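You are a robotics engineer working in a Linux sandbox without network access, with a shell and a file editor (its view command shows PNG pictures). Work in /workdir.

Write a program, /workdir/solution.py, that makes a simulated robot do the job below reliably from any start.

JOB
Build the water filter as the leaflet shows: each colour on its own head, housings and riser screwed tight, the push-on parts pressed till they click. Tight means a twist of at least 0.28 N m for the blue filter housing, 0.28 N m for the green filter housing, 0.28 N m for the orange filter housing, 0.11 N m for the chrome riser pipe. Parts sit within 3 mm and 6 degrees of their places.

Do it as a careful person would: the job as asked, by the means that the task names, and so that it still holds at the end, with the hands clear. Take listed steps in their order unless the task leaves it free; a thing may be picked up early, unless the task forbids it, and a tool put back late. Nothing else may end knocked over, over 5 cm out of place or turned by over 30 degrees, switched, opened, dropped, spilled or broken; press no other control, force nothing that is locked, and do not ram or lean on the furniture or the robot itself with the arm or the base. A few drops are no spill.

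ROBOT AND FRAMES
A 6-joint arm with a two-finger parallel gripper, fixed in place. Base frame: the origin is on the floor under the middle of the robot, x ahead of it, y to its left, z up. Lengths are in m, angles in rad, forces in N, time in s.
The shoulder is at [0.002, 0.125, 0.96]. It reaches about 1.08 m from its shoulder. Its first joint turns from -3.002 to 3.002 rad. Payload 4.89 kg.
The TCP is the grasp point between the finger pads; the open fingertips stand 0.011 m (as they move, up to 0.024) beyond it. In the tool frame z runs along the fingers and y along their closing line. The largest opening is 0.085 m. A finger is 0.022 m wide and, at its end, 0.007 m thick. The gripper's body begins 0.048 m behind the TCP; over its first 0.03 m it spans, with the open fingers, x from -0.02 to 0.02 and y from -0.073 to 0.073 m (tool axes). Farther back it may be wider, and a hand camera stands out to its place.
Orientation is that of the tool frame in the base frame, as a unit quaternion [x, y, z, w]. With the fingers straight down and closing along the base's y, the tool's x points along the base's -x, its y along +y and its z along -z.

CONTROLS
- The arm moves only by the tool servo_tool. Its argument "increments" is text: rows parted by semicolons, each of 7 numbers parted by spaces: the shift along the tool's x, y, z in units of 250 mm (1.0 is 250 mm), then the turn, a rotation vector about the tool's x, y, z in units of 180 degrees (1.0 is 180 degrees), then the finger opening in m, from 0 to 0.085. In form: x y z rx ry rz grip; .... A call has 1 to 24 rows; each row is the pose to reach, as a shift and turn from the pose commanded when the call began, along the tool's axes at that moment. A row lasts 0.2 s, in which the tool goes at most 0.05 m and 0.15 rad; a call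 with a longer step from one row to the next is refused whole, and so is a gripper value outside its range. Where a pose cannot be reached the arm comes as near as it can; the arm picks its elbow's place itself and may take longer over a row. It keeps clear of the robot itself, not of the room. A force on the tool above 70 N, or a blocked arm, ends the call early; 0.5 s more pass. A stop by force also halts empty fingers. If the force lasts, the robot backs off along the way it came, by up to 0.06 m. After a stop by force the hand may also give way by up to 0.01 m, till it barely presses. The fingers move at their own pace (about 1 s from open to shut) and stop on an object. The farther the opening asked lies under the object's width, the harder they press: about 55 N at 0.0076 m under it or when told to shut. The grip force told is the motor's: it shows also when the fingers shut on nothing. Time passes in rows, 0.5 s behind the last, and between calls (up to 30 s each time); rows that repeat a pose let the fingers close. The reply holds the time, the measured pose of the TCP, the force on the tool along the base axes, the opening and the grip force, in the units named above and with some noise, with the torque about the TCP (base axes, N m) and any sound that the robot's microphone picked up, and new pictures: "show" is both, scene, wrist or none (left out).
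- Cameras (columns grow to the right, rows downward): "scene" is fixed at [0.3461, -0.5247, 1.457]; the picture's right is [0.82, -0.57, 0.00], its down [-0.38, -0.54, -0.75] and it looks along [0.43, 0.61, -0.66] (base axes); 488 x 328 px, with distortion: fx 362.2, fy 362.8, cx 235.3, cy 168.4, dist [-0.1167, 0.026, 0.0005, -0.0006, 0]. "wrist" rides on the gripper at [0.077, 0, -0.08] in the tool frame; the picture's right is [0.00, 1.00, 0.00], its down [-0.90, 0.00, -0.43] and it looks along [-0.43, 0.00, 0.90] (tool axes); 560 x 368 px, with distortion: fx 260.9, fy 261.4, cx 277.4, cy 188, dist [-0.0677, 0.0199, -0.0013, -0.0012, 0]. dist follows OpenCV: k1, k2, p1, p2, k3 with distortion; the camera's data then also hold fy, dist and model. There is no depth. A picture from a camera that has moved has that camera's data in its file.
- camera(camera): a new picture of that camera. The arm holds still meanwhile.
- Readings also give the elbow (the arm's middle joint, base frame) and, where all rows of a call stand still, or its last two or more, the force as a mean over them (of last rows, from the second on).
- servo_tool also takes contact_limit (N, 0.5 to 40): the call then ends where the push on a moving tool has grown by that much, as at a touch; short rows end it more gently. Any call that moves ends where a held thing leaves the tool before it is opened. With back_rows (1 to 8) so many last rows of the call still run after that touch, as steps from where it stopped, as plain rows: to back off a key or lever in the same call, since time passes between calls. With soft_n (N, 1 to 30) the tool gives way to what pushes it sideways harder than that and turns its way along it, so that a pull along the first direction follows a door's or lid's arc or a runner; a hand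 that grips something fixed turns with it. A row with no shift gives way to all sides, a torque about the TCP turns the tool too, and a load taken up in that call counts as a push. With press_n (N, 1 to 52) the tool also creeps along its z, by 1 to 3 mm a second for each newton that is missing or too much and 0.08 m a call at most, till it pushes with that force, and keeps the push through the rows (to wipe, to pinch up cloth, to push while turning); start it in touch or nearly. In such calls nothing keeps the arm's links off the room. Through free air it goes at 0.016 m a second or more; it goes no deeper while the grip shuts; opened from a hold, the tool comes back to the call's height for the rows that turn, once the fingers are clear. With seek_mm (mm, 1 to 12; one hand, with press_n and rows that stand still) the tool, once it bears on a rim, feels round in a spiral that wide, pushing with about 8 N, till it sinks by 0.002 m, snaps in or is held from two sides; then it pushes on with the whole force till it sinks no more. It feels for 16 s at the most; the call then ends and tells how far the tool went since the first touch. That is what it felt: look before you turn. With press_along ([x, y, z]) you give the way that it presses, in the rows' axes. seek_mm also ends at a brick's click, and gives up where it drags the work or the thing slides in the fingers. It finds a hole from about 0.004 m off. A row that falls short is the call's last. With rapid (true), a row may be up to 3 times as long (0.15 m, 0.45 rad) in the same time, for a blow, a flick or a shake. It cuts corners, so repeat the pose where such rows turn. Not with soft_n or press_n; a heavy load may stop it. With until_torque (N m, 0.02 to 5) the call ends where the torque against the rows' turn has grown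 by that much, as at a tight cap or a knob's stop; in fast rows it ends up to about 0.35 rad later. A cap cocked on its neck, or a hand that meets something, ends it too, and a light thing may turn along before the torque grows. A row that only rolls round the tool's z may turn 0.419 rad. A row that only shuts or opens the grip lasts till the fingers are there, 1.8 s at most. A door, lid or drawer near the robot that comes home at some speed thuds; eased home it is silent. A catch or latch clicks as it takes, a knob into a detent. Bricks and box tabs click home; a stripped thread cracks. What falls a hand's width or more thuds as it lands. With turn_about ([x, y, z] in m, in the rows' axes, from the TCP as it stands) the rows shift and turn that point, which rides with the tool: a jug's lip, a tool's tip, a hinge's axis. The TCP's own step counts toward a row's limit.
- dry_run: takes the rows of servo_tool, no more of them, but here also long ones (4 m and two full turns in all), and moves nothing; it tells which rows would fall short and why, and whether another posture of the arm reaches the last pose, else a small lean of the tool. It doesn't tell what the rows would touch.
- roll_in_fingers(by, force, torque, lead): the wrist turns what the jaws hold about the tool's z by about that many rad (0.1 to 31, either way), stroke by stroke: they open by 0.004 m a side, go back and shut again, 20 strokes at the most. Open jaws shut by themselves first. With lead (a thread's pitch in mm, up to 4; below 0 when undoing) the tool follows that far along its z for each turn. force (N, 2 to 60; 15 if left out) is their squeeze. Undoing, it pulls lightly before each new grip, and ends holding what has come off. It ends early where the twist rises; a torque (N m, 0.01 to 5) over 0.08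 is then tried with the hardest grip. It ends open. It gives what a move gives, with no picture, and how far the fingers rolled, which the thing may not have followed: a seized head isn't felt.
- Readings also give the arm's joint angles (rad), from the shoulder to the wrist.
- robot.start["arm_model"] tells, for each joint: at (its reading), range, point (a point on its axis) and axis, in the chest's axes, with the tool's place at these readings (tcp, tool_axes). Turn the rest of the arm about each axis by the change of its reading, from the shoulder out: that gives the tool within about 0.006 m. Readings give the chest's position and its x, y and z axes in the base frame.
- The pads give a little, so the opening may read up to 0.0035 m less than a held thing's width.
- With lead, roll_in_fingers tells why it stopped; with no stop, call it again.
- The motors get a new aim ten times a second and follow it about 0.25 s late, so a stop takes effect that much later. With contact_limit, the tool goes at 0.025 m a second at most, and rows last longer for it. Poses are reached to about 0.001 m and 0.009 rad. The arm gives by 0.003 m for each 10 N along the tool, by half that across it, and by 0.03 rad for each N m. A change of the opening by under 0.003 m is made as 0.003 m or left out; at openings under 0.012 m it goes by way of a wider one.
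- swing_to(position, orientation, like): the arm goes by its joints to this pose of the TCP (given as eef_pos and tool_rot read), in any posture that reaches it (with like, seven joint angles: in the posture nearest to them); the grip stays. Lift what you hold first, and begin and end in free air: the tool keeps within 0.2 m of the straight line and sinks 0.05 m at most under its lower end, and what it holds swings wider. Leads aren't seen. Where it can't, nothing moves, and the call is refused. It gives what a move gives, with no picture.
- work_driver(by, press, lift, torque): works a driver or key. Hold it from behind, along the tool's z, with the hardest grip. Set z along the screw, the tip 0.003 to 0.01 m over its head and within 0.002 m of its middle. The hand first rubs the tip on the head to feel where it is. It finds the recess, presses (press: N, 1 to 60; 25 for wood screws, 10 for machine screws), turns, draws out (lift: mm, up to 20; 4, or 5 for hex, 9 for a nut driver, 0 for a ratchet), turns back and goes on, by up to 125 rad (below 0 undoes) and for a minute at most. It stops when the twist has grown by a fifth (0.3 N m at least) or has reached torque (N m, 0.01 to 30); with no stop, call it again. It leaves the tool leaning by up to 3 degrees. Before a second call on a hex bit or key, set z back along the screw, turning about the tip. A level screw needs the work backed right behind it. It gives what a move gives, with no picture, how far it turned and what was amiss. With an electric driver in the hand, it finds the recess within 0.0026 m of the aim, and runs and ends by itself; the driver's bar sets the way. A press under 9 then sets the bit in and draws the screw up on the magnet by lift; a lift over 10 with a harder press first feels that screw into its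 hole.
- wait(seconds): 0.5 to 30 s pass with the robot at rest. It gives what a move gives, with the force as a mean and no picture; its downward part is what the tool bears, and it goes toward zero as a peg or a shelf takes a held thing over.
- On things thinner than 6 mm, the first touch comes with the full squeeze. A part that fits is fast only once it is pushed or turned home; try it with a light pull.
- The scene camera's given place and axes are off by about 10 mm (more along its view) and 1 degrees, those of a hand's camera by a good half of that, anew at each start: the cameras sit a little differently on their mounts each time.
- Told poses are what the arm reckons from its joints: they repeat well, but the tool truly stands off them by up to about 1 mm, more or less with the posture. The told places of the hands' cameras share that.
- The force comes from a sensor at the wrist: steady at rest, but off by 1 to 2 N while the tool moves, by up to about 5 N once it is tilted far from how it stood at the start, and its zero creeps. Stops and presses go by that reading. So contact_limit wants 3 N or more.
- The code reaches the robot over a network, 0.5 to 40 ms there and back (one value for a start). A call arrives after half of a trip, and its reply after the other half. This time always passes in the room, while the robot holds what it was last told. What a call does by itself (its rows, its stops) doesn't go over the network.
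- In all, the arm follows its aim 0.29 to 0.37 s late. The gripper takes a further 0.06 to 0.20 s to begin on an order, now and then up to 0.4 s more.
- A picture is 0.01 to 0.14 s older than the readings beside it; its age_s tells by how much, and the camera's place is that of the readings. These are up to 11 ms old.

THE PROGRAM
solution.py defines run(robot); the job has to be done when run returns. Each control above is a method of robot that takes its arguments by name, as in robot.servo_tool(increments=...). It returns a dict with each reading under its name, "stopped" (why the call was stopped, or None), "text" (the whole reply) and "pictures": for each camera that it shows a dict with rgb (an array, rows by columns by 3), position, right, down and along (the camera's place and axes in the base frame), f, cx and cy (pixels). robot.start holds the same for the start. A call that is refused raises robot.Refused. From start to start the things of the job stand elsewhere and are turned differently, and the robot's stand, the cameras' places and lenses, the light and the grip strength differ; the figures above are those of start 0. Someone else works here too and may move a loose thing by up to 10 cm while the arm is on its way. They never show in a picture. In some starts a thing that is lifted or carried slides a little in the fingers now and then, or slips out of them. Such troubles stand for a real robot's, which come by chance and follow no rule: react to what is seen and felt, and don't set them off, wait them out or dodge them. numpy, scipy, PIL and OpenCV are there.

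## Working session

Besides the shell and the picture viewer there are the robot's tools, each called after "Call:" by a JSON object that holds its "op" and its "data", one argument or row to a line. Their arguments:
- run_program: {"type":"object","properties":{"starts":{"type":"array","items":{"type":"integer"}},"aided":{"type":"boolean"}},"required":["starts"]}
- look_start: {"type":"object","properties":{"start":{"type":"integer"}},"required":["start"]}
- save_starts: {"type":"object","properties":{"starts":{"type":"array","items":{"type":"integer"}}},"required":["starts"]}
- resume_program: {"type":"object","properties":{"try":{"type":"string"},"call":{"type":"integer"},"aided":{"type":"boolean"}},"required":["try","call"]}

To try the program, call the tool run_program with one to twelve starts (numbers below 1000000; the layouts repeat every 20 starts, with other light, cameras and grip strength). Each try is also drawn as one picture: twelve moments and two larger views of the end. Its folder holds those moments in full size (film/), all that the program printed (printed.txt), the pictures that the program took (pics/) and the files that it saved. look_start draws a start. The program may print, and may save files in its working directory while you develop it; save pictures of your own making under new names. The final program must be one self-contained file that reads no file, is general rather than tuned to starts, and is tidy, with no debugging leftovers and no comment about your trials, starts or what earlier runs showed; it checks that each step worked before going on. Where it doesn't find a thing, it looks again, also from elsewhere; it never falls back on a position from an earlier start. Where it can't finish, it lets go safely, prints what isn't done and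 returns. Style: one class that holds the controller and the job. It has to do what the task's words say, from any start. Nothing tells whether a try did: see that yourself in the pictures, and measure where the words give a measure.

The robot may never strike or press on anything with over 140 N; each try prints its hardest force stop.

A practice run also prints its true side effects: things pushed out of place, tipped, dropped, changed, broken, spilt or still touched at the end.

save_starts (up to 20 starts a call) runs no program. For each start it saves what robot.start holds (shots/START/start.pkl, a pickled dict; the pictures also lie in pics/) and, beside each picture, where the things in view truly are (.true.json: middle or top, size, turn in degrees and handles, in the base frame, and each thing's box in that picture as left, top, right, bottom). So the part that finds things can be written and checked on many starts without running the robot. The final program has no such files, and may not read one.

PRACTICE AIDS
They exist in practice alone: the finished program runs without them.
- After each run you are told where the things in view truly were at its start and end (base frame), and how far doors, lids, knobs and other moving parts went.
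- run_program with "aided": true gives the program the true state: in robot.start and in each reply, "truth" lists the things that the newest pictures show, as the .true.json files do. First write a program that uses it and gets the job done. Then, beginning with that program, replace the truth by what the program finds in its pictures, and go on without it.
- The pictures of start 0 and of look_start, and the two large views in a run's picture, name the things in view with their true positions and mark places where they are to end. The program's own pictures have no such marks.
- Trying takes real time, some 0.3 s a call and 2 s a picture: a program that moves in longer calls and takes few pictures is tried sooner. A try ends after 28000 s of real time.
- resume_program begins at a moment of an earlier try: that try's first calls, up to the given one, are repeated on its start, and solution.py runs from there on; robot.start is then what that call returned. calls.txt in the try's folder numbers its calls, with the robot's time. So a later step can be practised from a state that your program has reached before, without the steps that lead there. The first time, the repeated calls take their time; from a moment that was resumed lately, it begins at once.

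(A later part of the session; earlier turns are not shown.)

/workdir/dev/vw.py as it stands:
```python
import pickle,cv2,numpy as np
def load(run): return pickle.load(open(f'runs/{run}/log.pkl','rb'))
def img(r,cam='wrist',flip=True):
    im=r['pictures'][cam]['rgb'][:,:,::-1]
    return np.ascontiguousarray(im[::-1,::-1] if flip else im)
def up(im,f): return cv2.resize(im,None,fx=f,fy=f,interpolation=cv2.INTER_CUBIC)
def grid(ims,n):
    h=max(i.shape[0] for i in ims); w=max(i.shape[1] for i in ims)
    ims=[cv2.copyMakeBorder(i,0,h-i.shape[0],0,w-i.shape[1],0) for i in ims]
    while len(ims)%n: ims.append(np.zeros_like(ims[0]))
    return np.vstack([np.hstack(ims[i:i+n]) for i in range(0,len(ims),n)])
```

Call:
{"op": "run_program", "data": {
  "starts": [100,101,102,103,104,105,106,107,108,109,110,111]
}}

```text
start 100: the program ran to its end; ended at 2353 s after 1371 calls; force stops 0; side effects: none; picture: runs/031_start100/film.png
truly, at the start (base frame, m): water filter base middle [0.799, 0.202, 0.759], turned -94.0 degrees; black sealing ring middle [0.68, -0.034, 0.75], turned -90.0 degrees; black sealing ring middle [0.68, -0.11, 0.75], turned -90.0 degrees; black sealing ring middle [0.68, -0.186, 0.75], turned -90.0 degrees; sediment cartridge middle [0.674, 0.459, 0.754], turned 100.0 degrees; blue filter housing middle [0.787, 0.557, 0.793], turned -87.0 degrees; red vent cap middle [0.685, 0.062, 0.737], turned -149.0 degrees; carbon cartridge middle [0.679, 0.627, 0.775], turned -87.0 degrees; green filter housing middle [0.791, 0.478, 0.793], turned -87.0 degrees; red vent cap middle [0.752, -0.082, 0.744], turned -90.0 degrees; mineral cartridge middle [0.683, 0.551, 0.775], turned -87.0 degrees; orange filter housing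 middle [0.782, 0.636, 0.793], turned -87.0 degrees; red vent cap middle [0.827, -0.218, 0.744], turned 8.0 degrees; chrome riser pipe middle [0.84, -0.04, 0.801], turned -90.0 degrees; chrome swivel spout middle [0.816, -0.11, 0.772], turned -90.0 degrees; grey inlet elbow middle [0.749, -0.129, 0.745], turned -98.0 degrees
truly, at the end (base frame, m): water filter base middle [0.797, 0.202, 0.759], turned -94.0 degrees; black sealing ring middle [0.809, 0.127, 0.764], turned -5.0 degrees; black sealing ring middle [0.819, 0.293, 0.764], turned 180.0 degrees; black sealing ring middle [0.814, 0.21, 0.764], turned -5.0 degrees; sediment cartridge middle [0.819, 0.293, 0.816], turned -82.0 degrees; blue filter housing middle [0.819, 0.293, 0.822], turned -98.0 degrees; red vent cap middle [0.809, 0.128, 0.879], turned -149.0 degrees; carbon cartridge middle [0.814, 0.21, 0.816], turned -90.0 degrees; green filter housing middle [0.814, 0.21, 0.822], turned -97.0 degrees; red vent cap middle [0.814, 0.21, 0.879], turned -93.0 degrees; mineral cartridge middle [0.809, 0.128, 0.816], turned -90.0 degrees; orange filter housing middle [0.809, 0.128, 0.822], turned -144.0 degrees; red vent cap middle [0.819, 0.293, 0.879], turned -85.0 degrees; chrome riser pipe middle [0.785, 0.071, 0.827], turned -86.0 degrees; chrome swivel spout middle [0.761, 0.073, 0.916], turned -95.0 degrees; grey inlet elbow middle [0.764, 0.337, 0.777], turned -91.0 degrees
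red cap: it is no longer where it was; trying again
the filter is built

start 101: the program ran to its end; ended at 2971 s after 1876 calls; force stops 0; side effects: none; picture: runs/031_start101/film.png
truly, at the start (base frame, m): water filter base middle [0.68, 0.15, 0.759], turned -90.0 degrees; black sealing ring middle [0.575, -0.083, 0.75], turned -89.0 degrees; black sealing ring middle [0.576, -0.159, 0.75], turned -89.0 degrees; black sealing ring middle [0.577, -0.235, 0.75], turned -89.0 degrees; sediment cartridge middle [0.576, 0.272, 0.747], turned -121.0 degrees; blue filter housing middle [0.692, 0.489, 0.793], turned -81.0 degrees; red vent cap middle [0.569, 0.028, 0.737], turned -151.0 degrees; carbon cartridge middle [0.577, 0.548, 0.775], turned -81.0 degrees; green filter housing middle [0.704, 0.411, 0.793], turned -81.0 degrees; red vent cap middle [0.648, -0.13, 0.744], turned -89.0 degrees; mineral cartridge middle [0.589, 0.473, 0.775], turned -81.0 degrees; orange filter housing middle [0.679, 0.567, 0.793], turned -81.0 degrees; red vent cap middle [0.649, -0.182, 0.744], turned -89.0 degrees; chrome riser pipe middle [0.735, -0.087, 0.801], turned -89.0 degrees; chrome swivel spout middle [0.679, -0.107, 0.745], turned 126.0 degrees; grey inlet elbow middle [0.768, -0.235, 0.745], turned -44.0 degrees
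truly, at the end (base frame, m): water filter base middle [0.675, 0.152, 0.759], turned -97.0 degrees; black sealing ring middle [0.683, 0.077, 0.764], turned 174.0 degrees; black sealing ring middle [0.702, 0.242, 0.764], turned 172.0 degrees; black sealing ring middle [0.692, 0.159, 0.764], turned 175.0 degrees; sediment cartridge middle [0.702, 0.242, 0.817], turned 167.0 degrees; blue filter housing middle [0.702, 0.242, 0.822], turned -93.0 degrees; red vent cap middle [0.569, 0.028, 0.737], turned -151.0 degrees; carbon cartridge middle [0.692, 0.159, 0.816], turned -88.0 degrees; green filter housing middle [0.692, 0.159, 0.822], turned -121.0 degrees; red vent cap middle [0.648, -0.13, 0.744], turned -89.0 degrees; mineral cartridge middle [0.684, 0.078, 0.817], turned -87.0 degrees; orange filter housing middle [0.683, 0.077, 0.828], turned -135.0 degrees; red vent cap middle [0.649, -0.182, 0.744], turned -89.0 degrees; chrome riser pipe middle [0.656, 0.022, 0.827], turned -93.0 degrees; chrome swivel spout middle [0.679, -0.107, 0.746], turned 126.0 degrees; grey inlet elbow middle [0.649, 0.289, 0.777], turned -96.0 degrees
orange housing: the hand met something on its way; trying again
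orange housing: the hand met something on its way; trying again
orange housing: the hand met something on its way; trying again
orange housing: the hand met something on its way; trying again
orange housing: it does not go onto its seat; trying again
orange housing: it does not go onto its seat; trying again
orange housing: it does not go onto its seat; trying again
orange housing: it is caught on something; trying again
orange housing: it is caught on something; trying again
orange housing: it is caught on something; trying again
orange housing: it is caught on something; trying again
stopping: the orange housing could not be fitted
not done: orange housing, red cap, red cap, red cap, chrome spout

start 102: the program ran to its end; ended at 2476 s after 1420 calls; force stops 0; side effects: none; picture: runs/031_start102/film.png
truly, at the start (base frame, m): water filter base middle [0.73, 0.25, 0.759], turned -90.0 degrees; black sealing ring middle [0.613, 0.021, 0.75], turned -90.0 degrees; black sealing ring middle [0.612, -0.055, 0.75], turned -90.0 degrees; black sealing ring middle [0.612, -0.131, 0.75], turned -90.0 degrees; sediment cartridge middle [0.606, 0.404, 0.747], turned 154.0 degrees; blue filter housing middle [0.746, 0.576, 0.793], turned -100.0 degrees; red vent cap middle [0.83, 0.098, 0.737], turned 100.0 degrees; carbon cartridge middle [0.657, 0.669, 0.775], turned -100.0 degrees; green filter housing middle [0.732, 0.498, 0.793], turned -100.0 degrees; red vent cap middle [0.747, -0.123, 0.744], turned 176.0 degrees; mineral cartridge middle [0.644, 0.594, 0.775], turned -100.0 degrees; orange filter housing middle [0.76, 0.654, 0.793], turned -100.0 degrees; red vent cap middle [0.747, -0.157, 0.744], turned 0.0 degrees; chrome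 riser pipe middle [0.773, 0.015, 0.801], turned -90.0 degrees; chrome swivel spout middle [0.797, -0.064, 0.749], turned 71.0 degrees; grey inlet elbow middle [0.799, -0.141, 0.745], turned -43.0 degrees
truly, at the end (base frame, m): water filter base middle [0.728, 0.25, 0.759], turned -89.0 degrees; black sealing ring middle [0.745, 0.176, 0.764], turned -179.0 degrees; black sealing ring middle [0.743, 0.259, 0.764], turned -179.0 degrees; black sealing ring middle [0.743, 0.342, 0.764], turned 1.0 degrees; sediment cartridge middle [0.743, 0.342, 0.816], turned -180.0 degrees; blue filter housing middle [0.743, 0.342, 0.822], turned -107.0 degrees; red vent cap middle [0.745, 0.176, 0.879], turned 71.0 degrees; carbon cartridge middle [0.744, 0.259, 0.816], turned -99.0 degrees; green filter housing middle [0.744, 0.259, 0.822], turned -107.0 degrees; red vent cap middle [0.743, 0.342, 0.879], turned -138.0 degrees; mineral cartridge middle [0.745, 0.176, 0.816], turned -99.0 degrees; orange filter housing middle [0.745, 0.176, 0.822], turned -92.0 degrees; red vent cap middle [0.744, 0.259, 0.879], turned -88.0 degrees; chrome riser pipe middle [0.725, 0.118, 0.827], turned -88.0 degrees; chrome swivel spout middle [0.701, 0.119, 0.916], turned -92.0 degrees; grey inlet elbow middle [0.685, 0.383, 0.777], turned -90.0 degrees
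the filter is built

start 103: the program ran to its end; ended at 2366 s after 1397 calls; force stops 0; side effects: none; picture: runs/031_start103/film.png
truly, at the start (base frame, m): water filter base middle [0.819, 0.208, 0.759], turned -87.0 degrees; black sealing ring middle [0.668, -0.045, 0.75], turned -84.0 degrees; black sealing ring middle [0.675, -0.12, 0.75], turned -84.0 degrees; black sealing ring middle [0.683, -0.196, 0.75], turned -84.0 degrees; sediment cartridge middle [0.748, 0.442, 0.754], turned -76.0 degrees; blue filter housing middle [0.795, 0.551, 0.793], turned -80.0 degrees; red vent cap middle [0.76, -0.05, 0.744], turned 66.0 degrees; carbon cartridge middle [0.68, 0.608, 0.775], turned -80.0 degrees; green filter housing middle [0.809, 0.473, 0.793], turned -80.0 degrees; red vent cap middle [0.729, -0.129, 0.744], turned 11.0 degrees; mineral cartridge middle [0.693, 0.533, 0.775], turned -80.0 degrees; orange filter housing middle [0.782, 0.628, 0.793], turned -80.0 degrees; red vent cap middle [0.844, -0.143, 0.744], turned -110.0 degrees; chrome riser pipe middle [0.828, -0.035, 0.801], turned -84.0 degrees; chrome swivel spout middle [0.801, -0.094, 0.749], turned 168.0 degrees; grey inlet elbow middle [0.834, -0.18, 0.751], turned -84.0 degrees
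truly, at the end (base frame, m): water filter base middle [0.818, 0.209, 0.759], turned -87.0 degrees; black sealing ring middle [0.839, 0.136, 0.764], turned 4.0 degrees; black sealing ring middle [0.83, 0.302, 0.764], turned -176.0 degrees; black sealing ring middle [0.834, 0.219, 0.764], turned -175.0 degrees; sediment cartridge middle [0.829, 0.302, 0.816], turned -103.0 degrees; blue filter housing middle [0.829, 0.302, 0.822], turned -101.0 degrees; red vent cap middle [0.839, 0.136, 0.879], turned 84.0 degrees; carbon cartridge middle [0.834, 0.219, 0.816], turned -76.0 degrees; green filter housing middle [0.834, 0.219, 0.822], turned -99.0 degrees; red vent cap middle [0.834, 0.219, 0.879], turned 16.0 degrees; mineral cartridge middle [0.839, 0.136, 0.816], turned -76.0 degrees; orange filter housing middle [0.839, 0.136, 0.822], turned -70.0 degrees; red vent cap middle [0.829, 0.302, 0.879], turned -93.0 degrees; chrome riser pipe middle [0.822, 0.077, 0.827], turned -72.0 degrees; chrome swivel spout middle [0.799, 0.076, 0.916], turned -88.0 degrees; grey inlet elbow middle [0.769, 0.339, 0.777], turned -85.0 degrees
the filter is built

start 104: the program ran to its end; ended at 2390 s after 1412 calls; force stops 0; side effects: none; picture: runs/031_start104/film.png
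truly, at the start (base frame, m): water filter base middle [0.677, 0.038, 0.759], turned -94.0 degrees; black sealing ring middle [0.58, -0.184, 0.75], turned -90.0 degrees; black sealing ring middle [0.58, -0.26, 0.75], turned -90.0 degrees; black sealing ring middle [0.58, -0.336, 0.75], turned -90.0 degrees; sediment cartridge middle [0.657, 0.322, 0.754], turned 80.0 degrees; blue filter housing middle [0.71, 0.393, 0.793], turned -94.0 degrees; red vent cap middle [0.649, -0.192, 0.744], turned 135.0 degrees; carbon cartridge middle [0.611, 0.475, 0.775], turned -94.0 degrees; green filter housing middle [0.733, 0.317, 0.793], turned -19.0 degrees; red vent cap middle [0.769, -0.267, 0.744], turned -92.0 degrees; mineral cartridge middle [0.606, 0.4, 0.775], turned -94.0 degrees; orange filter housing middle [0.715, 0.472, 0.793], turned -94.0 degrees; red vent cap middle [0.725, -0.267, 0.744], turned -1.0 degrees; chrome riser pipe middle [0.74, -0.19, 0.801], turned -90.0 degrees; chrome swivel spout middle [0.746, -0.37, 0.749], turned 162.0 degrees; grey inlet elbow middle [0.718, -0.309, 0.745], turned 41.0 degrees
truly, at the end (base frame, m): water filter base middle [0.675, 0.038, 0.759], turned -93.0 degrees; black sealing ring middle [0.697, 0.129, 0.764], turned -4.0 degrees; black sealing ring middle [0.692, 0.046, 0.764], turned -2.0 degrees; sediment cartridge middle [0.697, 0.129, 0.816], turned -24.0 degrees; blue filter housing middle [0.697, 0.129, 0.822], turned -107.0 degrees; red vent cap middle [0.692, 0.046, 0.879], turned 132.0 degrees; carbon cartridge middle [0.692, 0.046, 0.816], turned -97.0 degrees; green filter housing middle [0.692, 0.046, 0.822], turned -30.0 degrees; red vent cap middle [0.687, -0.037, 0.879], turned -96.0 degrees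; mineral cartridge middle [0.687, -0.037, 0.816], turned -97.0 degrees; orange filter housing middle [0.687, -0.037, 0.822], turned -107.0 degrees; red vent cap middle [0.697, 0.129, 0.879], turned -30.0 degrees; chrome riser pipe middle [0.664, -0.093, 0.827], turned -84.0 degrees; chrome swivel spout middle [0.64, -0.091, 0.916], turned -94.0 degrees; grey inlet elbow middle [0.641, 0.174, 0.777], turned -94.0 degrees; black flow knob middle [0.632, 0.008, 0.773], turned -93.0 degrees
the filter is built

start 105: the program ran to its end; ended at 2511 s after 1417 calls; force stops 0; side effects: none; picture: runs/031_start105/film.png
truly, at the start (base frame, m): water filter base middle [0.855, 0.049, 0.759], turned -88.0 degrees; black sealing ring middle [0.729, -0.193, 0.75], turned -88.0 degrees; black sealing ring middle [0.732, -0.269, 0.75], turned -88.0 degrees; black sealing ring middle [0.735, -0.345, 0.75], turned -88.0 degrees; sediment cartridge middle [0.729, 0.156, 0.747], turned -134.0 degrees; blue filter housing middle [0.863, 0.378, 0.793], turned -86.0 degrees; red vent cap middle [0.839, -0.159, 0.744], turned 119.0 degrees; carbon cartridge middle [0.754, 0.447, 0.775], turned -86.0 degrees; green filter housing middle [0.865, 0.304, 0.764], turned -20.0 degrees; red vent cap middle [0.81, -0.373, 0.744], turned -136.0 degrees; mineral cartridge middle [0.759, 0.371, 0.775], turned -86.0 degrees; orange filter housing middle [0.858, 0.457, 0.793], turned -86.0 degrees; red vent cap middle [0.798, -0.306, 0.744], turned -102.0 degrees; chrome riser pipe middle [0.889, -0.192, 0.801], turned -88.0 degrees; chrome swivel spout middle [0.868, -0.263, 0.772], turned -88.0 degrees; grey inlet elbow middle [0.86, -0.327, 0.745], turned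 84.0 degrees
truly, at the end (base frame, m): water filter base middle [0.853, 0.049, 0.759], turned -88.0 degrees; black sealing ring middle [0.869, 0.059, 0.764], turned -176.0 degrees; black sealing ring middle [0.866, 0.142, 0.764], turned 0.0 degrees; black sealing ring middle [0.872, -0.024, 0.764], turned -175.0 degrees; sediment cartridge middle [0.866, 0.142, 0.816], turned -168.0 degrees; blue filter housing middle [0.866, 0.142, 0.822], turned -88.0 degrees; red vent cap middle [0.872, -0.024, 0.879], turned 30.0 degrees; carbon cartridge middle [0.869, 0.059, 0.816], turned -83.0 degrees; green filter housing middle [0.869, 0.059, 0.822], turned 167.0 degrees; red vent cap middle [0.866, 0.142, 0.879], turned 135.0 degrees; mineral cartridge middle [0.872, -0.024, 0.816], turned -84.0 degrees; orange filter housing middle [0.872, -0.024, 0.822], turned -64.0 degrees; red vent cap middle [0.869, 0.059, 0.879], turned -103.0 degrees; chrome riser pipe middle [0.854, -0.083, 0.827], turned -76.0 degrees; chrome swivel spout middle [0.831, -0.084, 0.916], turned -88.0 degrees; grey inlet elbow middle [0.806, 0.18, 0.777], turned -87.0 degrees
the filter is built

start 106: the program ran to its end; ended at 2438 s after 1365 calls; force stops 0; side effects: none; picture: runs/031_start106/film.png
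truly, at the start (base frame, m): water filter base middle [0.706, 0.21, 0.759], turned -96.0 degrees; black sealing ring middle [0.58, -0.034, 0.75], turned -90.0 degrees; black sealing ring middle [0.58, -0.11, 0.75], turned -90.0 degrees; black sealing ring middle [0.58, -0.186, 0.75], turned -90.0 degrees; sediment cartridge middle [0.611, 0.465, 0.754], turned 159.0 degrees; blue filter housing middle [0.697, 0.545, 0.793], turned -96.0 degrees; red vent cap middle [0.658, -0.047, 0.744], turned 83.0 degrees; carbon cartridge middle [0.602, 0.632, 0.775], turned -96.0 degrees; green filter housing middle [0.689, 0.467, 0.793], turned -96.0 degrees; red vent cap middle [0.77, -0.115, 0.744], turned -166.0 degrees; mineral cartridge middle [0.594, 0.556, 0.775], turned -96.0 degrees; orange filter housing middle [0.706, 0.624, 0.793], turned -96.0 degrees; red vent cap middle [0.673, -0.148, 0.744], turned -70.0 degrees; chrome riser pipe middle [0.74, -0.04, 0.801], turned -90.0 degrees; chrome swivel spout middle [0.719, -0.154, 0.745], turned 91.0 degrees; grey inlet elbow middle [0.762, -0.188, 0.745], turned 81.0 degrees
truly, at the end (base frame, m): water filter base middle [0.704, 0.21, 0.759], turned -95.0 degrees; black sealing ring middle [0.713, 0.135, 0.764], turned 177.0 degrees; black sealing ring middle [0.729, 0.3, 0.764], turned -177.0 degrees; black sealing ring middle [0.721, 0.217, 0.764], turned 176.0 degrees; sediment cartridge middle [0.729, 0.3, 0.816], turned 172.0 degrees; blue filter housing middle [0.729, 0.3, 0.822], turned -111.0 degrees; red vent cap middle [0.729, 0.3, 0.879], turned 77.0 degrees; carbon cartridge middle [0.721, 0.217, 0.816], turned -104.0 degrees; green filter housing middle [0.721, 0.217, 0.822], turned -111.0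 degrees; red vent cap middle [0.713, 0.135, 0.879], turned -171.0 degrees; mineral cartridge middle [0.713, 0.135, 0.816], turned -101.0 degrees; orange filter housing middle [0.713, 0.135, 0.822], turned -111.0 degrees; red vent cap middle [0.721, 0.217, 0.879], turned -45.0 degrees; chrome riser pipe middle [0.688, 0.079, 0.827], turned -84.0 degrees; chrome swivel spout middle [0.664, 0.08, 0.916], turned -93.0 degrees; grey inlet elbow middle [0.675, 0.346, 0.777], turned -95.0 degrees
black ring: there is no way to grip it; trying again
the filter is built

start 107: the program ran to its end; ended at 2405 s after 1394 calls; force stops 0; side effects: none; picture: runs/031_start107/film.png
truly, at the start (base frame, m): water filter base middle [0.662, 0.257, 0.759], turned -94.0 degrees; black sealing ring middle [0.53, 0.016, 0.75], turned -90.0 degrees; black sealing ring middle [0.53, -0.06, 0.75], turned -90.0 degrees; black sealing ring middle [0.53, -0.136, 0.75], turned -90.0 degrees; sediment cartridge middle [0.524, 0.39, 0.747], turned 145.0 degrees; blue filter housing middle [0.656, 0.581, 0.793], turned -90.0 degrees; red vent cap middle [0.536, 0.121, 0.737], turned 26.0 degrees; carbon cartridge middle [0.553, 0.657, 0.775], turned -90.0 degrees; green filter housing middle [0.532, 0.509, 0.793], turned 3.0 degrees; red vent cap middle [0.638, -0.021, 0.744], turned 162.0 degrees; mineral cartridge middle [0.552, 0.581, 0.775], turned -90.0 degrees; orange filter housing middle [0.657, 0.66, 0.793], turned -90.0 degrees; red vent cap middle [0.602, -0.084, 0.744], turned -90.0 degrees; chrome riser pipe middle [0.69, 0.01, 0.801], turned -90.0 degrees; chrome swivel spout middle [0.666, -0.06, 0.772], turned -90.0 degrees; grey inlet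 elbow middle [0.663, -0.153, 0.745], turned 17.0 degrees
truly, at the end (base frame, m): water filter base middle [0.661, 0.257, 0.759], turned -95.0 degrees; black sealing ring middle [0.671, 0.182, 0.764], turned -6.0 degrees; black sealing ring middle [0.678, 0.265, 0.764], turned 180.0 degrees; sediment cartridge middle [0.684, 0.348, 0.816], turned -78.0 degrees; blue filter housing middle [0.684, 0.348, 0.822], turned -104.0 degrees; red vent cap middle [0.671, 0.182, 0.879], turned 19.0 degrees; carbon cartridge middle [0.678, 0.265, 0.816], turned -95.0 degrees; green filter housing middle [0.678, 0.265, 0.822], turned -8.0 degrees; red vent cap middle [0.678, 0.265, 0.879], turned -143.0 degrees; mineral cartridge middle [0.671, 0.182, 0.816], turned -124.0 degrees; orange filter housing middle [0.671, 0.182, 0.822], turned -102.0 degrees; red vent cap middle [0.684, 0.348, 0.879], turned -93.0 degrees; chrome riser pipe middle [0.646, 0.126, 0.827], turned -88.0 degrees; chrome swivel spout middle [0.623, 0.128, 0.916], turned -94.0 degrees; grey inlet elbow middle [0.63, 0.393, 0.777], turned -95.0 degrees; black flow knob middle [0.617, 0.228, 0.773], turned 52.0 degrees
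black ring: there is no way to grip it; trying again
blue cartridge: it is no longer where it was; trying again
the filter is built

start 108: the program ran to its end; ended at 2602 s after 1469 calls; force stops 0; side effects: none; picture: runs/031_start108/film.png
truly, at the start (base frame, m): water filter base middle [0.698, 0.05, 0.759], turned -92.0 degrees; black sealing ring middle [0.58, -0.184, 0.75], turned -90.0 degrees; black sealing ring middle [0.58, -0.26, 0.75], turned -90.0 degrees; black sealing ring middle [0.58, -0.336, 0.75], turned -90.0 degrees; sediment cartridge middle [0.722, 0.277, 0.754], turned 162.0 degrees; blue filter housing middle [0.712, 0.36, 0.793], turned -90.0 degrees; red vent cap middle [0.693, -0.153, 0.744], turned 15.0 degrees; carbon cartridge middle [0.608, 0.436, 0.775], turned -90.0 degrees; green filter housing middle [0.552, 0.167, 0.757], turned -163.0 degrees; red vent cap middle [0.652, -0.232, 0.744], turned -90.0 degrees; mineral cartridge middle [0.608, 0.36, 0.775], turned -90.0 degrees; orange filter housing middle [0.712, 0.439, 0.793], turned -90.0 degrees; red vent cap middle [0.689, -0.247, 0.744], turned -81.0 degrees; chrome riser pipe middle [0.74, -0.19, 0.801], turned -90.0 degrees; chrome swivel spout middle [0.712, -0.362, 0.749], turned -3.0 degrees; grey inlet elbow middle [0.761, -0.362, 0.745], turned -180.0 degrees
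truly, at the end (base frame, m): water filter base middle [0.696, 0.051, 0.759], turned -93.0 degrees; black sealing ring middle [0.709, -0.024, 0.764], turned 178.0 degrees; black sealing ring middle [0.717, 0.142, 0.764], turned 179.0 degrees; black sealing ring middle [0.713, 0.059, 0.764], turned 177.0 degrees; sediment cartridge middle [0.717, 0.142, 0.816], turned -59.0 degrees; blue filter housing middle [0.717, 0.142, 0.822], turned -102.0 degrees; red vent cap middle [0.709, -0.024, 0.879], turned -77.0 degrees; carbon cartridge middle [0.713, 0.059, 0.816], turned -92.0 degrees; green filter housing middle [0.713, 0.059, 0.822], turned -175.0 degrees; red vent cap middle [0.717, 0.142, 0.879], turned -92.0 degrees; mineral cartridge middle [0.709, -0.024, 0.816], turned -85.0 degrees; orange filter housing middle [0.709, -0.024, 0.822], turned -101.0 degrees; red vent cap middle [0.713, 0.059, 0.879], turned -79.0 degrees; chrome riser pipe middle [0.686, -0.081, 0.827], turned -79.0 degrees; chrome swivel spout middle [0.662, -0.079, 0.916], turned -94.0 degrees; grey inlet elbow middle [0.661, 0.185, 0.777], turned -92.0 degrees
blue cartridge: it is no longer where it was; trying again
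the filter is built

start 109: the program ran to its end; ended at 2608 s after 1465 calls; force stops 0; side effects: none; picture: runs/031_start109/film.png
truly, at the start (base frame, m): water filter base middle [0.829, 0.259, 0.759], turned -89.0 degrees; black sealing ring middle [0.68, 0.016, 0.75], turned -90.0 degrees; black sealing ring middle [0.68, -0.06, 0.75], turned -90.0 degrees; black sealing ring middle [0.68, -0.136, 0.75], turned -90.0 degrees; sediment cartridge middle [0.673, 0.379, 0.747], turned -81.0 degrees; blue filter housing middle [0.765, 0.588, 0.793], turned -84.0 degrees; red vent cap middle [0.759, 0.048, 0.744], turned -115.0 degrees; carbon cartridge middle [0.654, 0.653, 0.775], turned -84.0 degrees; green filter housing middle [0.694, 0.517, 0.764], turned 106.0 degrees; red vent cap middle [0.844, -0.167, 0.744], turned -113.0 degrees; mineral cartridge middle [0.661, 0.578, 0.775], turned -84.0 degrees; orange filter housing middle [0.757, 0.666, 0.793], turned -84.0 degrees; red vent cap middle [0.764, -0.019, 0.744], turned -77.0 degrees; chrome riser pipe middle [0.84, 0.01, 0.801], turned -90.0 degrees; chrome swivel spout middle [0.861, -0.062, 0.745], turned -53.0 degrees; grey inlet elbow middle [0.82, -0.112, 0.745], turned -54.0 degrees
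truly, at the end (base frame, m): water filter base middle [0.828, 0.259, 0.759], turned -89.0 degrees; black sealing ring middle [0.845, 0.184, 0.764], turned -178.0 degrees; black sealing ring middle [0.842, 0.351, 0.764], turned -180.0 degrees; black sealing ring middle [0.844, 0.268, 0.764], turned 0.0 degrees; sediment cartridge middle [0.842, 0.351, 0.816], turned 177.0 degrees; blue filter housing middle [0.842, 0.351, 0.822], turned -90.0 degrees; red vent cap middle [0.844, 0.185, 0.879], turned -23.0 degrees; carbon cartridge middle [0.843, 0.268, 0.816], turned -83.0 degrees; green filter housing middle [0.843, 0.268, 0.822], turned -33.0 degrees; red vent cap middle [0.843, 0.268, 0.879], turned -50.0 degrees; mineral cartridge middle [0.844, 0.185, 0.816], turned -84.0 degrees; orange filter housing middle [0.844, 0.185, 0.822], turned -92.0 degrees; red vent cap middle [0.842, 0.351, 0.879], turned -74.0 degrees; chrome riser pipe middle [0.825, 0.127, 0.827], turned -86.0 degrees; chrome swivel spout middle [0.801, 0.127, 0.916], turned -91.0 degrees; grey inlet elbow middle [0.784, 0.392, 0.777], turned -91.0 degrees
red cap: the fingers did not close on it as they should; trying again
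the filter is built

start 110: the program ran to its end; ended at 665 s after 310 calls; force stops 0; side effects: none; picture: runs/031_start110/film.png
truly, at the start (base frame, m): water filter base middle [0.765, 0.094, 0.759], turned -78.0 degrees; black sealing ring middle [0.63, -0.134, 0.75], turned -90.0 degrees; black sealing ring middle [0.63, -0.21, 0.75], turned -90.0 degrees; black sealing ring middle [0.63, -0.286, 0.75], turned -90.0 degrees; sediment cartridge middle [0.623, 0.347, 0.754], turned 107.0 degrees; blue filter housing middle [0.74, 0.452, 0.793], turned -75.0 degrees; red vent cap middle [0.629, -0.017, 0.737], turned -94.0 degrees; carbon cartridge middle [0.62, 0.498, 0.775], turned -75.0 degrees; green filter housing middle [0.761, 0.375, 0.793], turned -75.0 degrees; red vent cap middle [0.682, -0.217, 0.744], turned 172.0 degrees; mineral cartridge middle [0.64, 0.424, 0.775], turned -75.0 degrees; orange filter housing middle [0.719, 0.528, 0.793], turned -75.0 degrees; red vent cap middle [0.715, -0.246, 0.744], turned 6.0 degrees; chrome riser pipe middle [0.79, -0.14, 0.801], turned -90.0 degrees; chrome swivel spout middle [0.821, -0.197, 0.749], turned 28.0 degrees; grey inlet elbow middle [0.782, -0.285, 0.751], turned -90.0 degrees
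truly, at the end (base frame, m): water filter base middle [0.765, 0.094, 0.759], turned -78.0 degrees; black sealing ring middle [0.63, -0.134, 0.75], turned -90.0 degrees; black sealing ring middle [0.63, -0.21, 0.75], turned -90.0 degrees; black sealing ring middle [0.63, -0.286, 0.75], turned -90.0 degrees; sediment cartridge middle [0.623, 0.347, 0.754], turned 107.0 degrees; blue filter housing middle [0.74, 0.452, 0.793], turned -75.0 degrees; red vent cap middle [0.629, -0.017, 0.737], turned -94.0 degrees; carbon cartridge middle [0.62, 0.498, 0.775], turned -75.0 degrees; green filter housing middle [0.761, 0.375, 0.793], turned -75.0 degrees; red vent cap middle [0.682, -0.217, 0.744], turned 172.0 degrees; mineral cartridge middle [0.64, 0.424, 0.775], turned -75.0 degrees; orange filter housing middle [0.719, 0.528, 0.793], turned -75.0 degrees; red vent cap middle [0.715, -0.246, 0.744], turned 6.0 degrees; chrome riser pipe middle [0.79, -0.14, 0.801], turned -90.0 degrees; chrome swivel spout middle [0.821, -0.197, 0.749], turned 28.0 degrees; grey inlet elbow middle [0.782, -0.285, 0.751], turned -90.0 degrees
grey elbow: there is no way to grip it; trying again
grey elbow: there is no way to grip it; trying again
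grey elbow: there is no way to grip it; trying again
grey elbow: there is no way to grip it; trying again
grey elbow: there is no way to grip it; trying again
grey elbow: the fingers did not close on it as they should; trying again
grey elbow: the fingers did not close on it as they should; trying again
grey elbow: the fingers did not close on it as they should; trying again
grey elbow: the fingers did not close on it as they should; trying again
grey elbow: the fingers did not close on it as they should; trying again
grey elbow: the fingers did not close on it as they should; trying again
grey elbow: the fingers did not close on it as they should; trying again
stopping: the grey elbow could not be fitted
not done: grey elbow, black ring, black ring, black ring, blue cartridge, green cartridge, orange cartridge, chrome riser, blue housing, green housing, orange housing, red cap, red cap, red cap, chrome spout

start 111: the program ran to its end; ended at 2367 s after 1374 calls; force stops 0; side effects: none; picture: runs/031_start111/film.png
truly, at the start (base frame, m): water filter base middle [0.701, 0.103, 0.759], turned -85.0 degrees; black sealing ring middle [0.596, -0.133, 0.75], turned -92.0 degrees; black sealing ring middle [0.594, -0.209, 0.75], turned -92.0 degrees; black sealing ring middle [0.592, -0.285, 0.75], turned -92.0 degrees; sediment cartridge middle [0.555, 0.255, 0.747], turned 5.0 degrees; blue filter housing middle [0.645, 0.435, 0.793], turned -84.0 degrees; red vent cap middle [0.668, -0.131, 0.744], turned -92.0 degrees; carbon cartridge middle [0.534, 0.501, 0.775], turned -84.0 degrees; green filter housing middle [0.653, 0.356, 0.793], turned -84.0 degrees; red vent cap middle [0.751, -0.188, 0.744], turned 51.0 degrees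; mineral cartridge middle [0.542, 0.425, 0.775], turned -84.0 degrees; orange filter housing middle [0.638, 0.514, 0.793], turned -84.0 degrees; red vent cap middle [0.665, -0.235, 0.744], turned -92.0 degrees; chrome riser pipe middle [0.756, -0.144, 0.801], turned -92.0 degrees; chrome swivel spout middle [0.777, -0.257, 0.749], turned -140.0 degrees; grey inlet elbow middle [0.705, -0.167, 0.745], turned 111.0 degrees
truly, at the end (base frame, m): water filter base middle [0.699, 0.104, 0.759], turned -84.0 degrees; black sealing ring middle [0.722, 0.032, 0.764], turned -167.0 degrees; black sealing ring middle [0.706, 0.197, 0.764], turned -174.0 degrees; black sealing ring middle [0.714, 0.114, 0.764], turned -171.0 degrees; sediment cartridge middle [0.706, 0.197, 0.816], turned -158.0 degrees; blue filter housing middle [0.706, 0.197, 0.822], turned -86.0 degrees; red vent cap middle [0.714, 0.114, 0.879], turned -86.0 degrees; carbon cartridge middle [0.714, 0.114, 0.816], turned -79.0 degrees; green filter housing middle [0.714, 0.114, 0.822], turned -85.0 degrees; red vent cap middle [0.722, 0.032, 0.879], turned 117.0 degrees; mineral cartridge middle [0.722, 0.032, 0.816], turned -79.0 degrees; orange filter housing middle [0.722, 0.032, 0.822], turned -86.0 degrees; red vent cap middle [0.706, 0.197, 0.879], turned -86.0 degrees; chrome riser pipe middle [0.708, -0.028, 0.827], turned -74.0 degrees; chrome swivel spout middle [0.684, -0.03, 0.916], turned -86.0 degrees; grey inlet elbow middle [0.644, 0.232, 0.777], turned -84.0 degrees
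truly, parts that move: handle of the big window turns from 0 (shut) to 90 (open) degrees: 0 at the start, 0 to 0 on the way, 0 at the end
the filter is built
```

View /workdir/runs/031_start110/film.png

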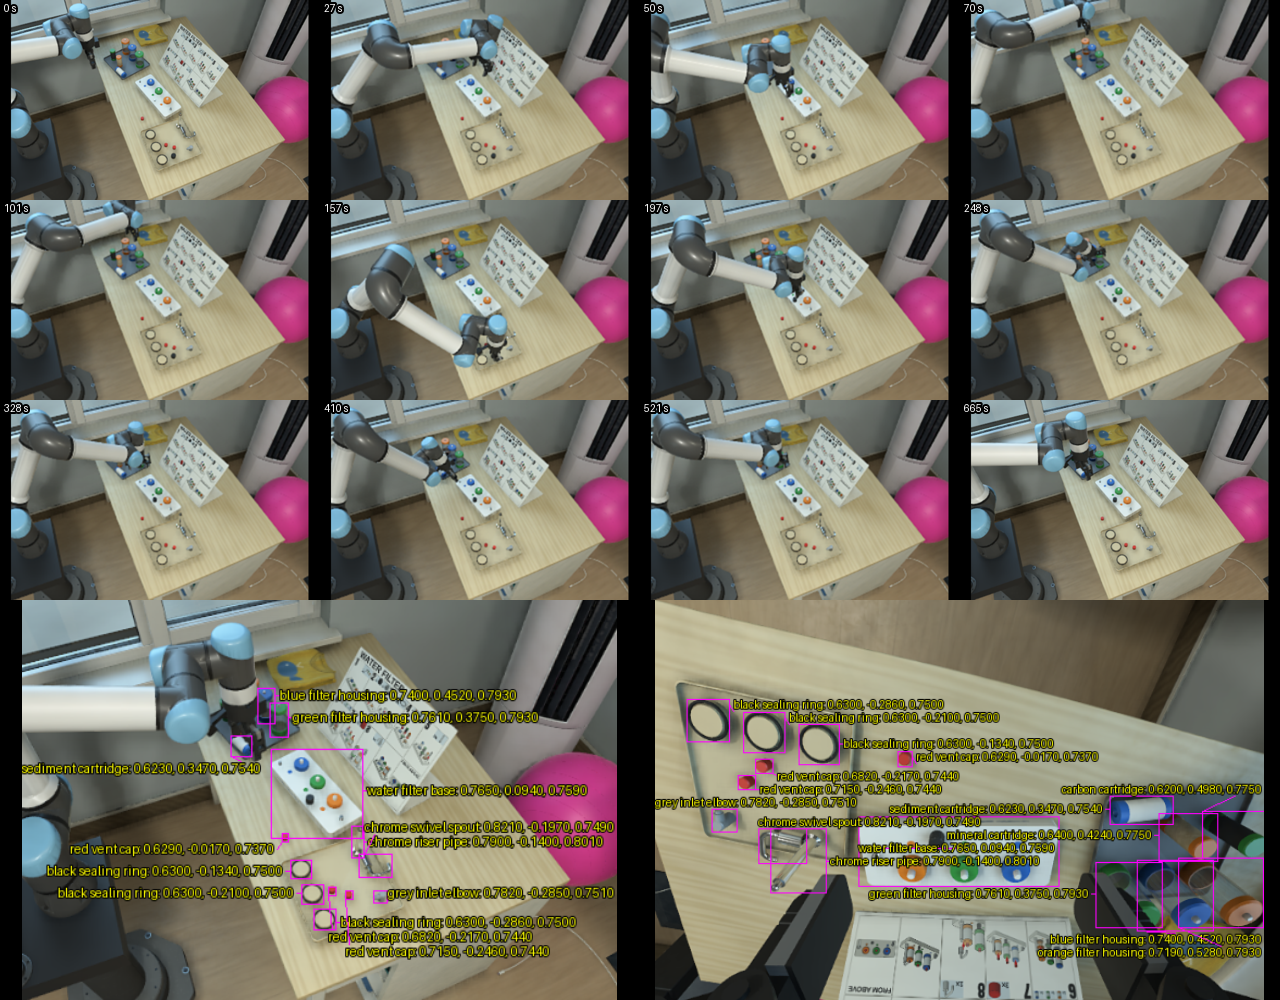

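```bash
cd /workdir; ls runs/031_start101; ls runs/031_start101/pics | wc -l; ls runs/031_start101/pics | sed -n '1,6p'; ls runs/031_start101/pics | tail -3;  cat runs/031_start101/pics/$(ls runs/031_start101/pics | grep json | tail -1) | head -c 700; echo; grep -n "roll" runs/031_start101/calls.txt; cat dev/pics.py; ls runs/031_start110/pics | wc -l
```

```text
calls.txt
film
film.png
pics
printed.txt
solution.py
644
000_scene.json
000_scene.png
000_wrist.json
000_wrist.png
003_wrist.json
003_wrist.png
994_wrist.png
996_wrist.json
996_wrist.png
{"position": [0.6182, 0.244, 1.0038], "right": [-0.002, 1.0, -0.0002], "down": [0.9024, 0.0019, 0.4308], "along": [0.4308, 0.0006, -0.9024], "f": 260.9, "cx": 277.4, "cy": 188.0, "fy": 261.4, "dist": [-0.0677, 0.0199, -0.0013, -0.0012, 0], "model": "radial", "age_s": 0.037}
872:872 1380.2 s roll_in_fingers
873:873 1433.2 s roll_in_fingers
950:950 1603.1 s roll_in_fingers
951:951 1618.0 s roll_in_fingers
1020:1020 1768.9 s roll_in_fingers
1021:1021 1793.9 s roll_in_fingers
"""pics.py run call call ... [-s scale] -> v/p.png (nearest earlier picture of each call)"""
import sys; sys.path.insert(0,'/workdir/dev')
from rp import *
a=sys.argv[1:]; run=a[0]; L=pickle.load(open(glob.glob(f'/workdir/runs/{run}/log.pkl')[0],'rb')); out=[]
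for c in map(int,a[1:]):
    while not L[c][2].get('pictures'): c-=1
    im=np.ascontiguousarray(fat(L[c][2])['pictures']['wrist']['rgb'][::-1,::-1,::-1]); cv2.putText(im,str(c),(5,20),0,.6,(0,0,255),2); out.append(im)
n=3 if len(out)>4 else 2
while len(out)%n: out.append(out[0]*0)
cv2.imwrite('/workdir/v/p.png',np.vstack([np.hstack(out[i:i+n]) for i in range(0,len(out),n)]))
182
```

```bash
cd /workdir; cat dev/rp.py dev/t13.py dev/crop.py; ls runs/031_start110/pics | grep wrist.png | sed 's/_wrist.png//' | sort -n | tr '\n' ' '; ls shots | head -30 | tr '\n' ' '
```

```text
"""replay of logged runs"""
import sys,pickle,cv2,numpy as np,glob,importlib.util
sys.path.insert(0,'/workdir/dev')
np.set_printoptions(suppress=True,linewidth=200,precision=4)
from vw import grid,up
def module(parts=None):
    import types
    m=types.ModuleType('sol'); src=''.join(open(f).read() for f in sorted(glob.glob('/workdir/src/*.py'))); open('/workdir/dev/_all.py','w').write(src); m.dev=lambda *a:print(*a); m.off=lambda *a:''; m.mark=lambda *a:None; exec(compile(src,'/workdir/dev/_all.py','exec'),m.__dict__); return m
def fat(r):
    r=dict(r)
    if r.get('pictures'): r['pictures']={k:{**v,'rgb':cv2.imdecode(v['rgb'],1)} for k,v in r['pictures'].items()}
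    return r
class Replay:
    class Refused(Exception): pass
    def __init__(s,run):
        s.log=pickle.load(open(glob.glob(f'/workdir/runs/{run}/log.pkl')[0],'rb')); s.start=fat(s.log[0][2]); s.i=0
    def __getattr__(s,name):
        def call(**kw):
            s.i+=1; n,k,r=s.log[s.i]
            assert n==name,(s.i,n,name)
            return fat(r)
        return call
def bgr(v): return np.ascontiguousarray(np.uint8(v.image)[::-1,::-1,::-1])
def survey(S,s):
    import types
    d=pickle.load(open(f'/workdir/dev/sv/{s}.pkl','rb')); b=S.FilterBuilder(types.SimpleNamespace(start=fat(d['start']))); b.base=d['base']; b.correction=d['corr']; b.table=b.base[2,3]-.032; b.white=d.get('white',b.white); V=[]
    for r in d['replies']: b.reply=r; V.append(b.make_view(fat(r)))
    return b,V,d['truth']
"""replay the surveys of a batch, then plan"""
import sys,time,re; sys.path.insert(0,'/workdir/dev')
from rp import *
import types
S=module(); H={}; exec(open('/workdir/dev/hook.py').read().split('def mark')[0],S.__dict__)
for s in sys.argv[2:]:
    R=Replay(f'{sys.argv[1]}_start{s}'); S._S.p=types.SimpleNamespace(log=R.log[:60]); lines=[]; S.dev=lambda *a:lines.append(' '.join(map(str,a)))
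    t=time.time(); b=S.FilterBuilder(R); b.travel=lambda T:setattr(b,'reply',nxt()); 
    def nxt():
        while R.log[R.i+1][0]!='camera': R.i+=1
        return R.log[R.i][2]
    b.follow=lambda *a,**k:None; b.set_grip=lambda *a:None
    def snap():
        b.reply=nxt(); return b.make_view(R.camera())
    b.snap=snap
    b.find_base(); b.survey(); print('start',s,'%.0fs'%(time.time()-t))
    for l in lines:
        m=re.search(r'found (\w+) (\w+) ([\d.]+) (?:at.*ERR \[(.*?)\])?',l)
        if m and 'base' not in l and (float(m[3])<1.2*S.SURE[m[1]] or (m[4] and np.linalg.norm(np.array(m[4].split(),float))>4.5)): print('  ',l[:130])
    pickle.dump({k:v for k,v in vars(b).items() if k not in ('robot','travel','follow','set_grip','snap')},open(f'/workdir/dev/sv/b{s}.pkl','wb'))
    for p in b.parts:
        if p.pose is not None and p.name!='ring':
            t0=time.time(); way=b.plan_move(p); t1=time.time()
            f=lambda w:w and '%.1f %s'%(w.total,np.round(w.family[:6],3))+(' FLOOR tilt %.0f'%np.degrees(S.tilt(w.goal)) if w.on_floor else '')
            if way is None or way.total>5 or (S.tilt(p.pose)>.3 and p.name in('elbow','housing')) or t1-t0>6: print('   plan',p.colour,p.name,'tilt %.0f'%np.degrees(S.tilt(p.pose)),f(way),'| %.1fs'%(t1-t0),flush=True)
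        p.done=True; p.pose=b.base@p.seat
"""crop.py run:call:x,y,z[:half] ... -> v/p.png   crops round a world point (mm) in the pictures of the `n` calls before"""
import sys; sys.path.insert(0,'/workdir/dev')
from rp import *
import types
S=module(); S.dev=lambda *a:None
cache={}
def load(run):
    if run not in cache:
        cache.clear(); d=glob.glob(f'/workdir/runs/{run}')[0]
        cache[run]=pickle.load(open(d+'/log.pkl','rb')),d
    return cache[run]
def builder(run,call):
    L,d=load(run); fs=sorted(glob.glob(d+'/state*.pkl'),key=lambda f:int(f.split('_')[-1][:-4])); f=[f for f in fs if int(f.split('_')[-1][:-4])<=call]; f=f[-1] if f else fs[0]
    b=S.FilterBuilder.__new__(S.FilterBuilder); vars(b).update(pickle.load(open(f,'rb'))); return b
def views(run,call,n=3,b=None):
    L,d=load(run); b=b or builder(run,call); V=[]; c=call
    while len(V)<n:
        if L[c][2].get('pictures'):
            k=c
            while 'eef_pos' not in L[k][2]: k-=1
            b.reply=L[k][2]; v=b.make_view(fat(L[c][2])); v.call=c; v.rgb=fat(L[c][2])['pictures']['wrist']['rgb']; V.append(v)
        c-=1
    return b,V[::-1]
def crop(v,p,half,size=200,draw=None):
    c=S.project(v,p); r=half*v.focal[0]/((p-v.camera[:3,3])@v.camera[:3,2]); k=size/(2*r)
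    M=np.array([[-k,0,size/2+k*c[0]],[0,-k,size/2+k*c[1]]]); im=cv2.warpAffine(v.rgb,M,(size,size),flags=cv2.INTER_CUBIC)[:,:,::-1]
    im=np.ascontiguousarray(np.uint8(255*(im/255)**.7))
    if draw is not None:
        for q in S.project(v,draw): cv2.circle(im,tuple(np.int32(M@[*q,1])),1,(0,255,255),-1)
    cv2.putText(im,str(v.call),(3,14),0,.45,(0,0,255),1); return im
if __name__=='__main__':
    out=[]
    for a in sys.argv[1:]:
        a=a.split(':'); b,V=views(a[0],int(a[1]),int(a[4]) if len(a)>4 else 3); p=np.array(list(map(float,a[2].split(','))))/1e3
        out+=[crop(v,p,float(a[3])/1e3 if len(a)>3 else .05,250) for v in V]
    cv2.imwrite('/workdir/v/p.png',grid(out,6))
000 003 006 008 011 013 017 019 022 024 027 031 033 036 038 041 043 046 048 051 053 056 058 061 064 066 069 071 074 076 079 081 084 086 089 091 106 112 140 142 145 147 149 152 157 159 161 166 168 170 175 177 179 184 186 188 193 195 197 200 202 204 206 209 211 213 228 231 233 235 247 249 252 255 267 269 271 274 288 290 293 295 310 312 314 317 331 333 335 338 0 1 10 11 12 13 14 15 16 17 18 19 2 3 4 5 6 7 8 9 
```

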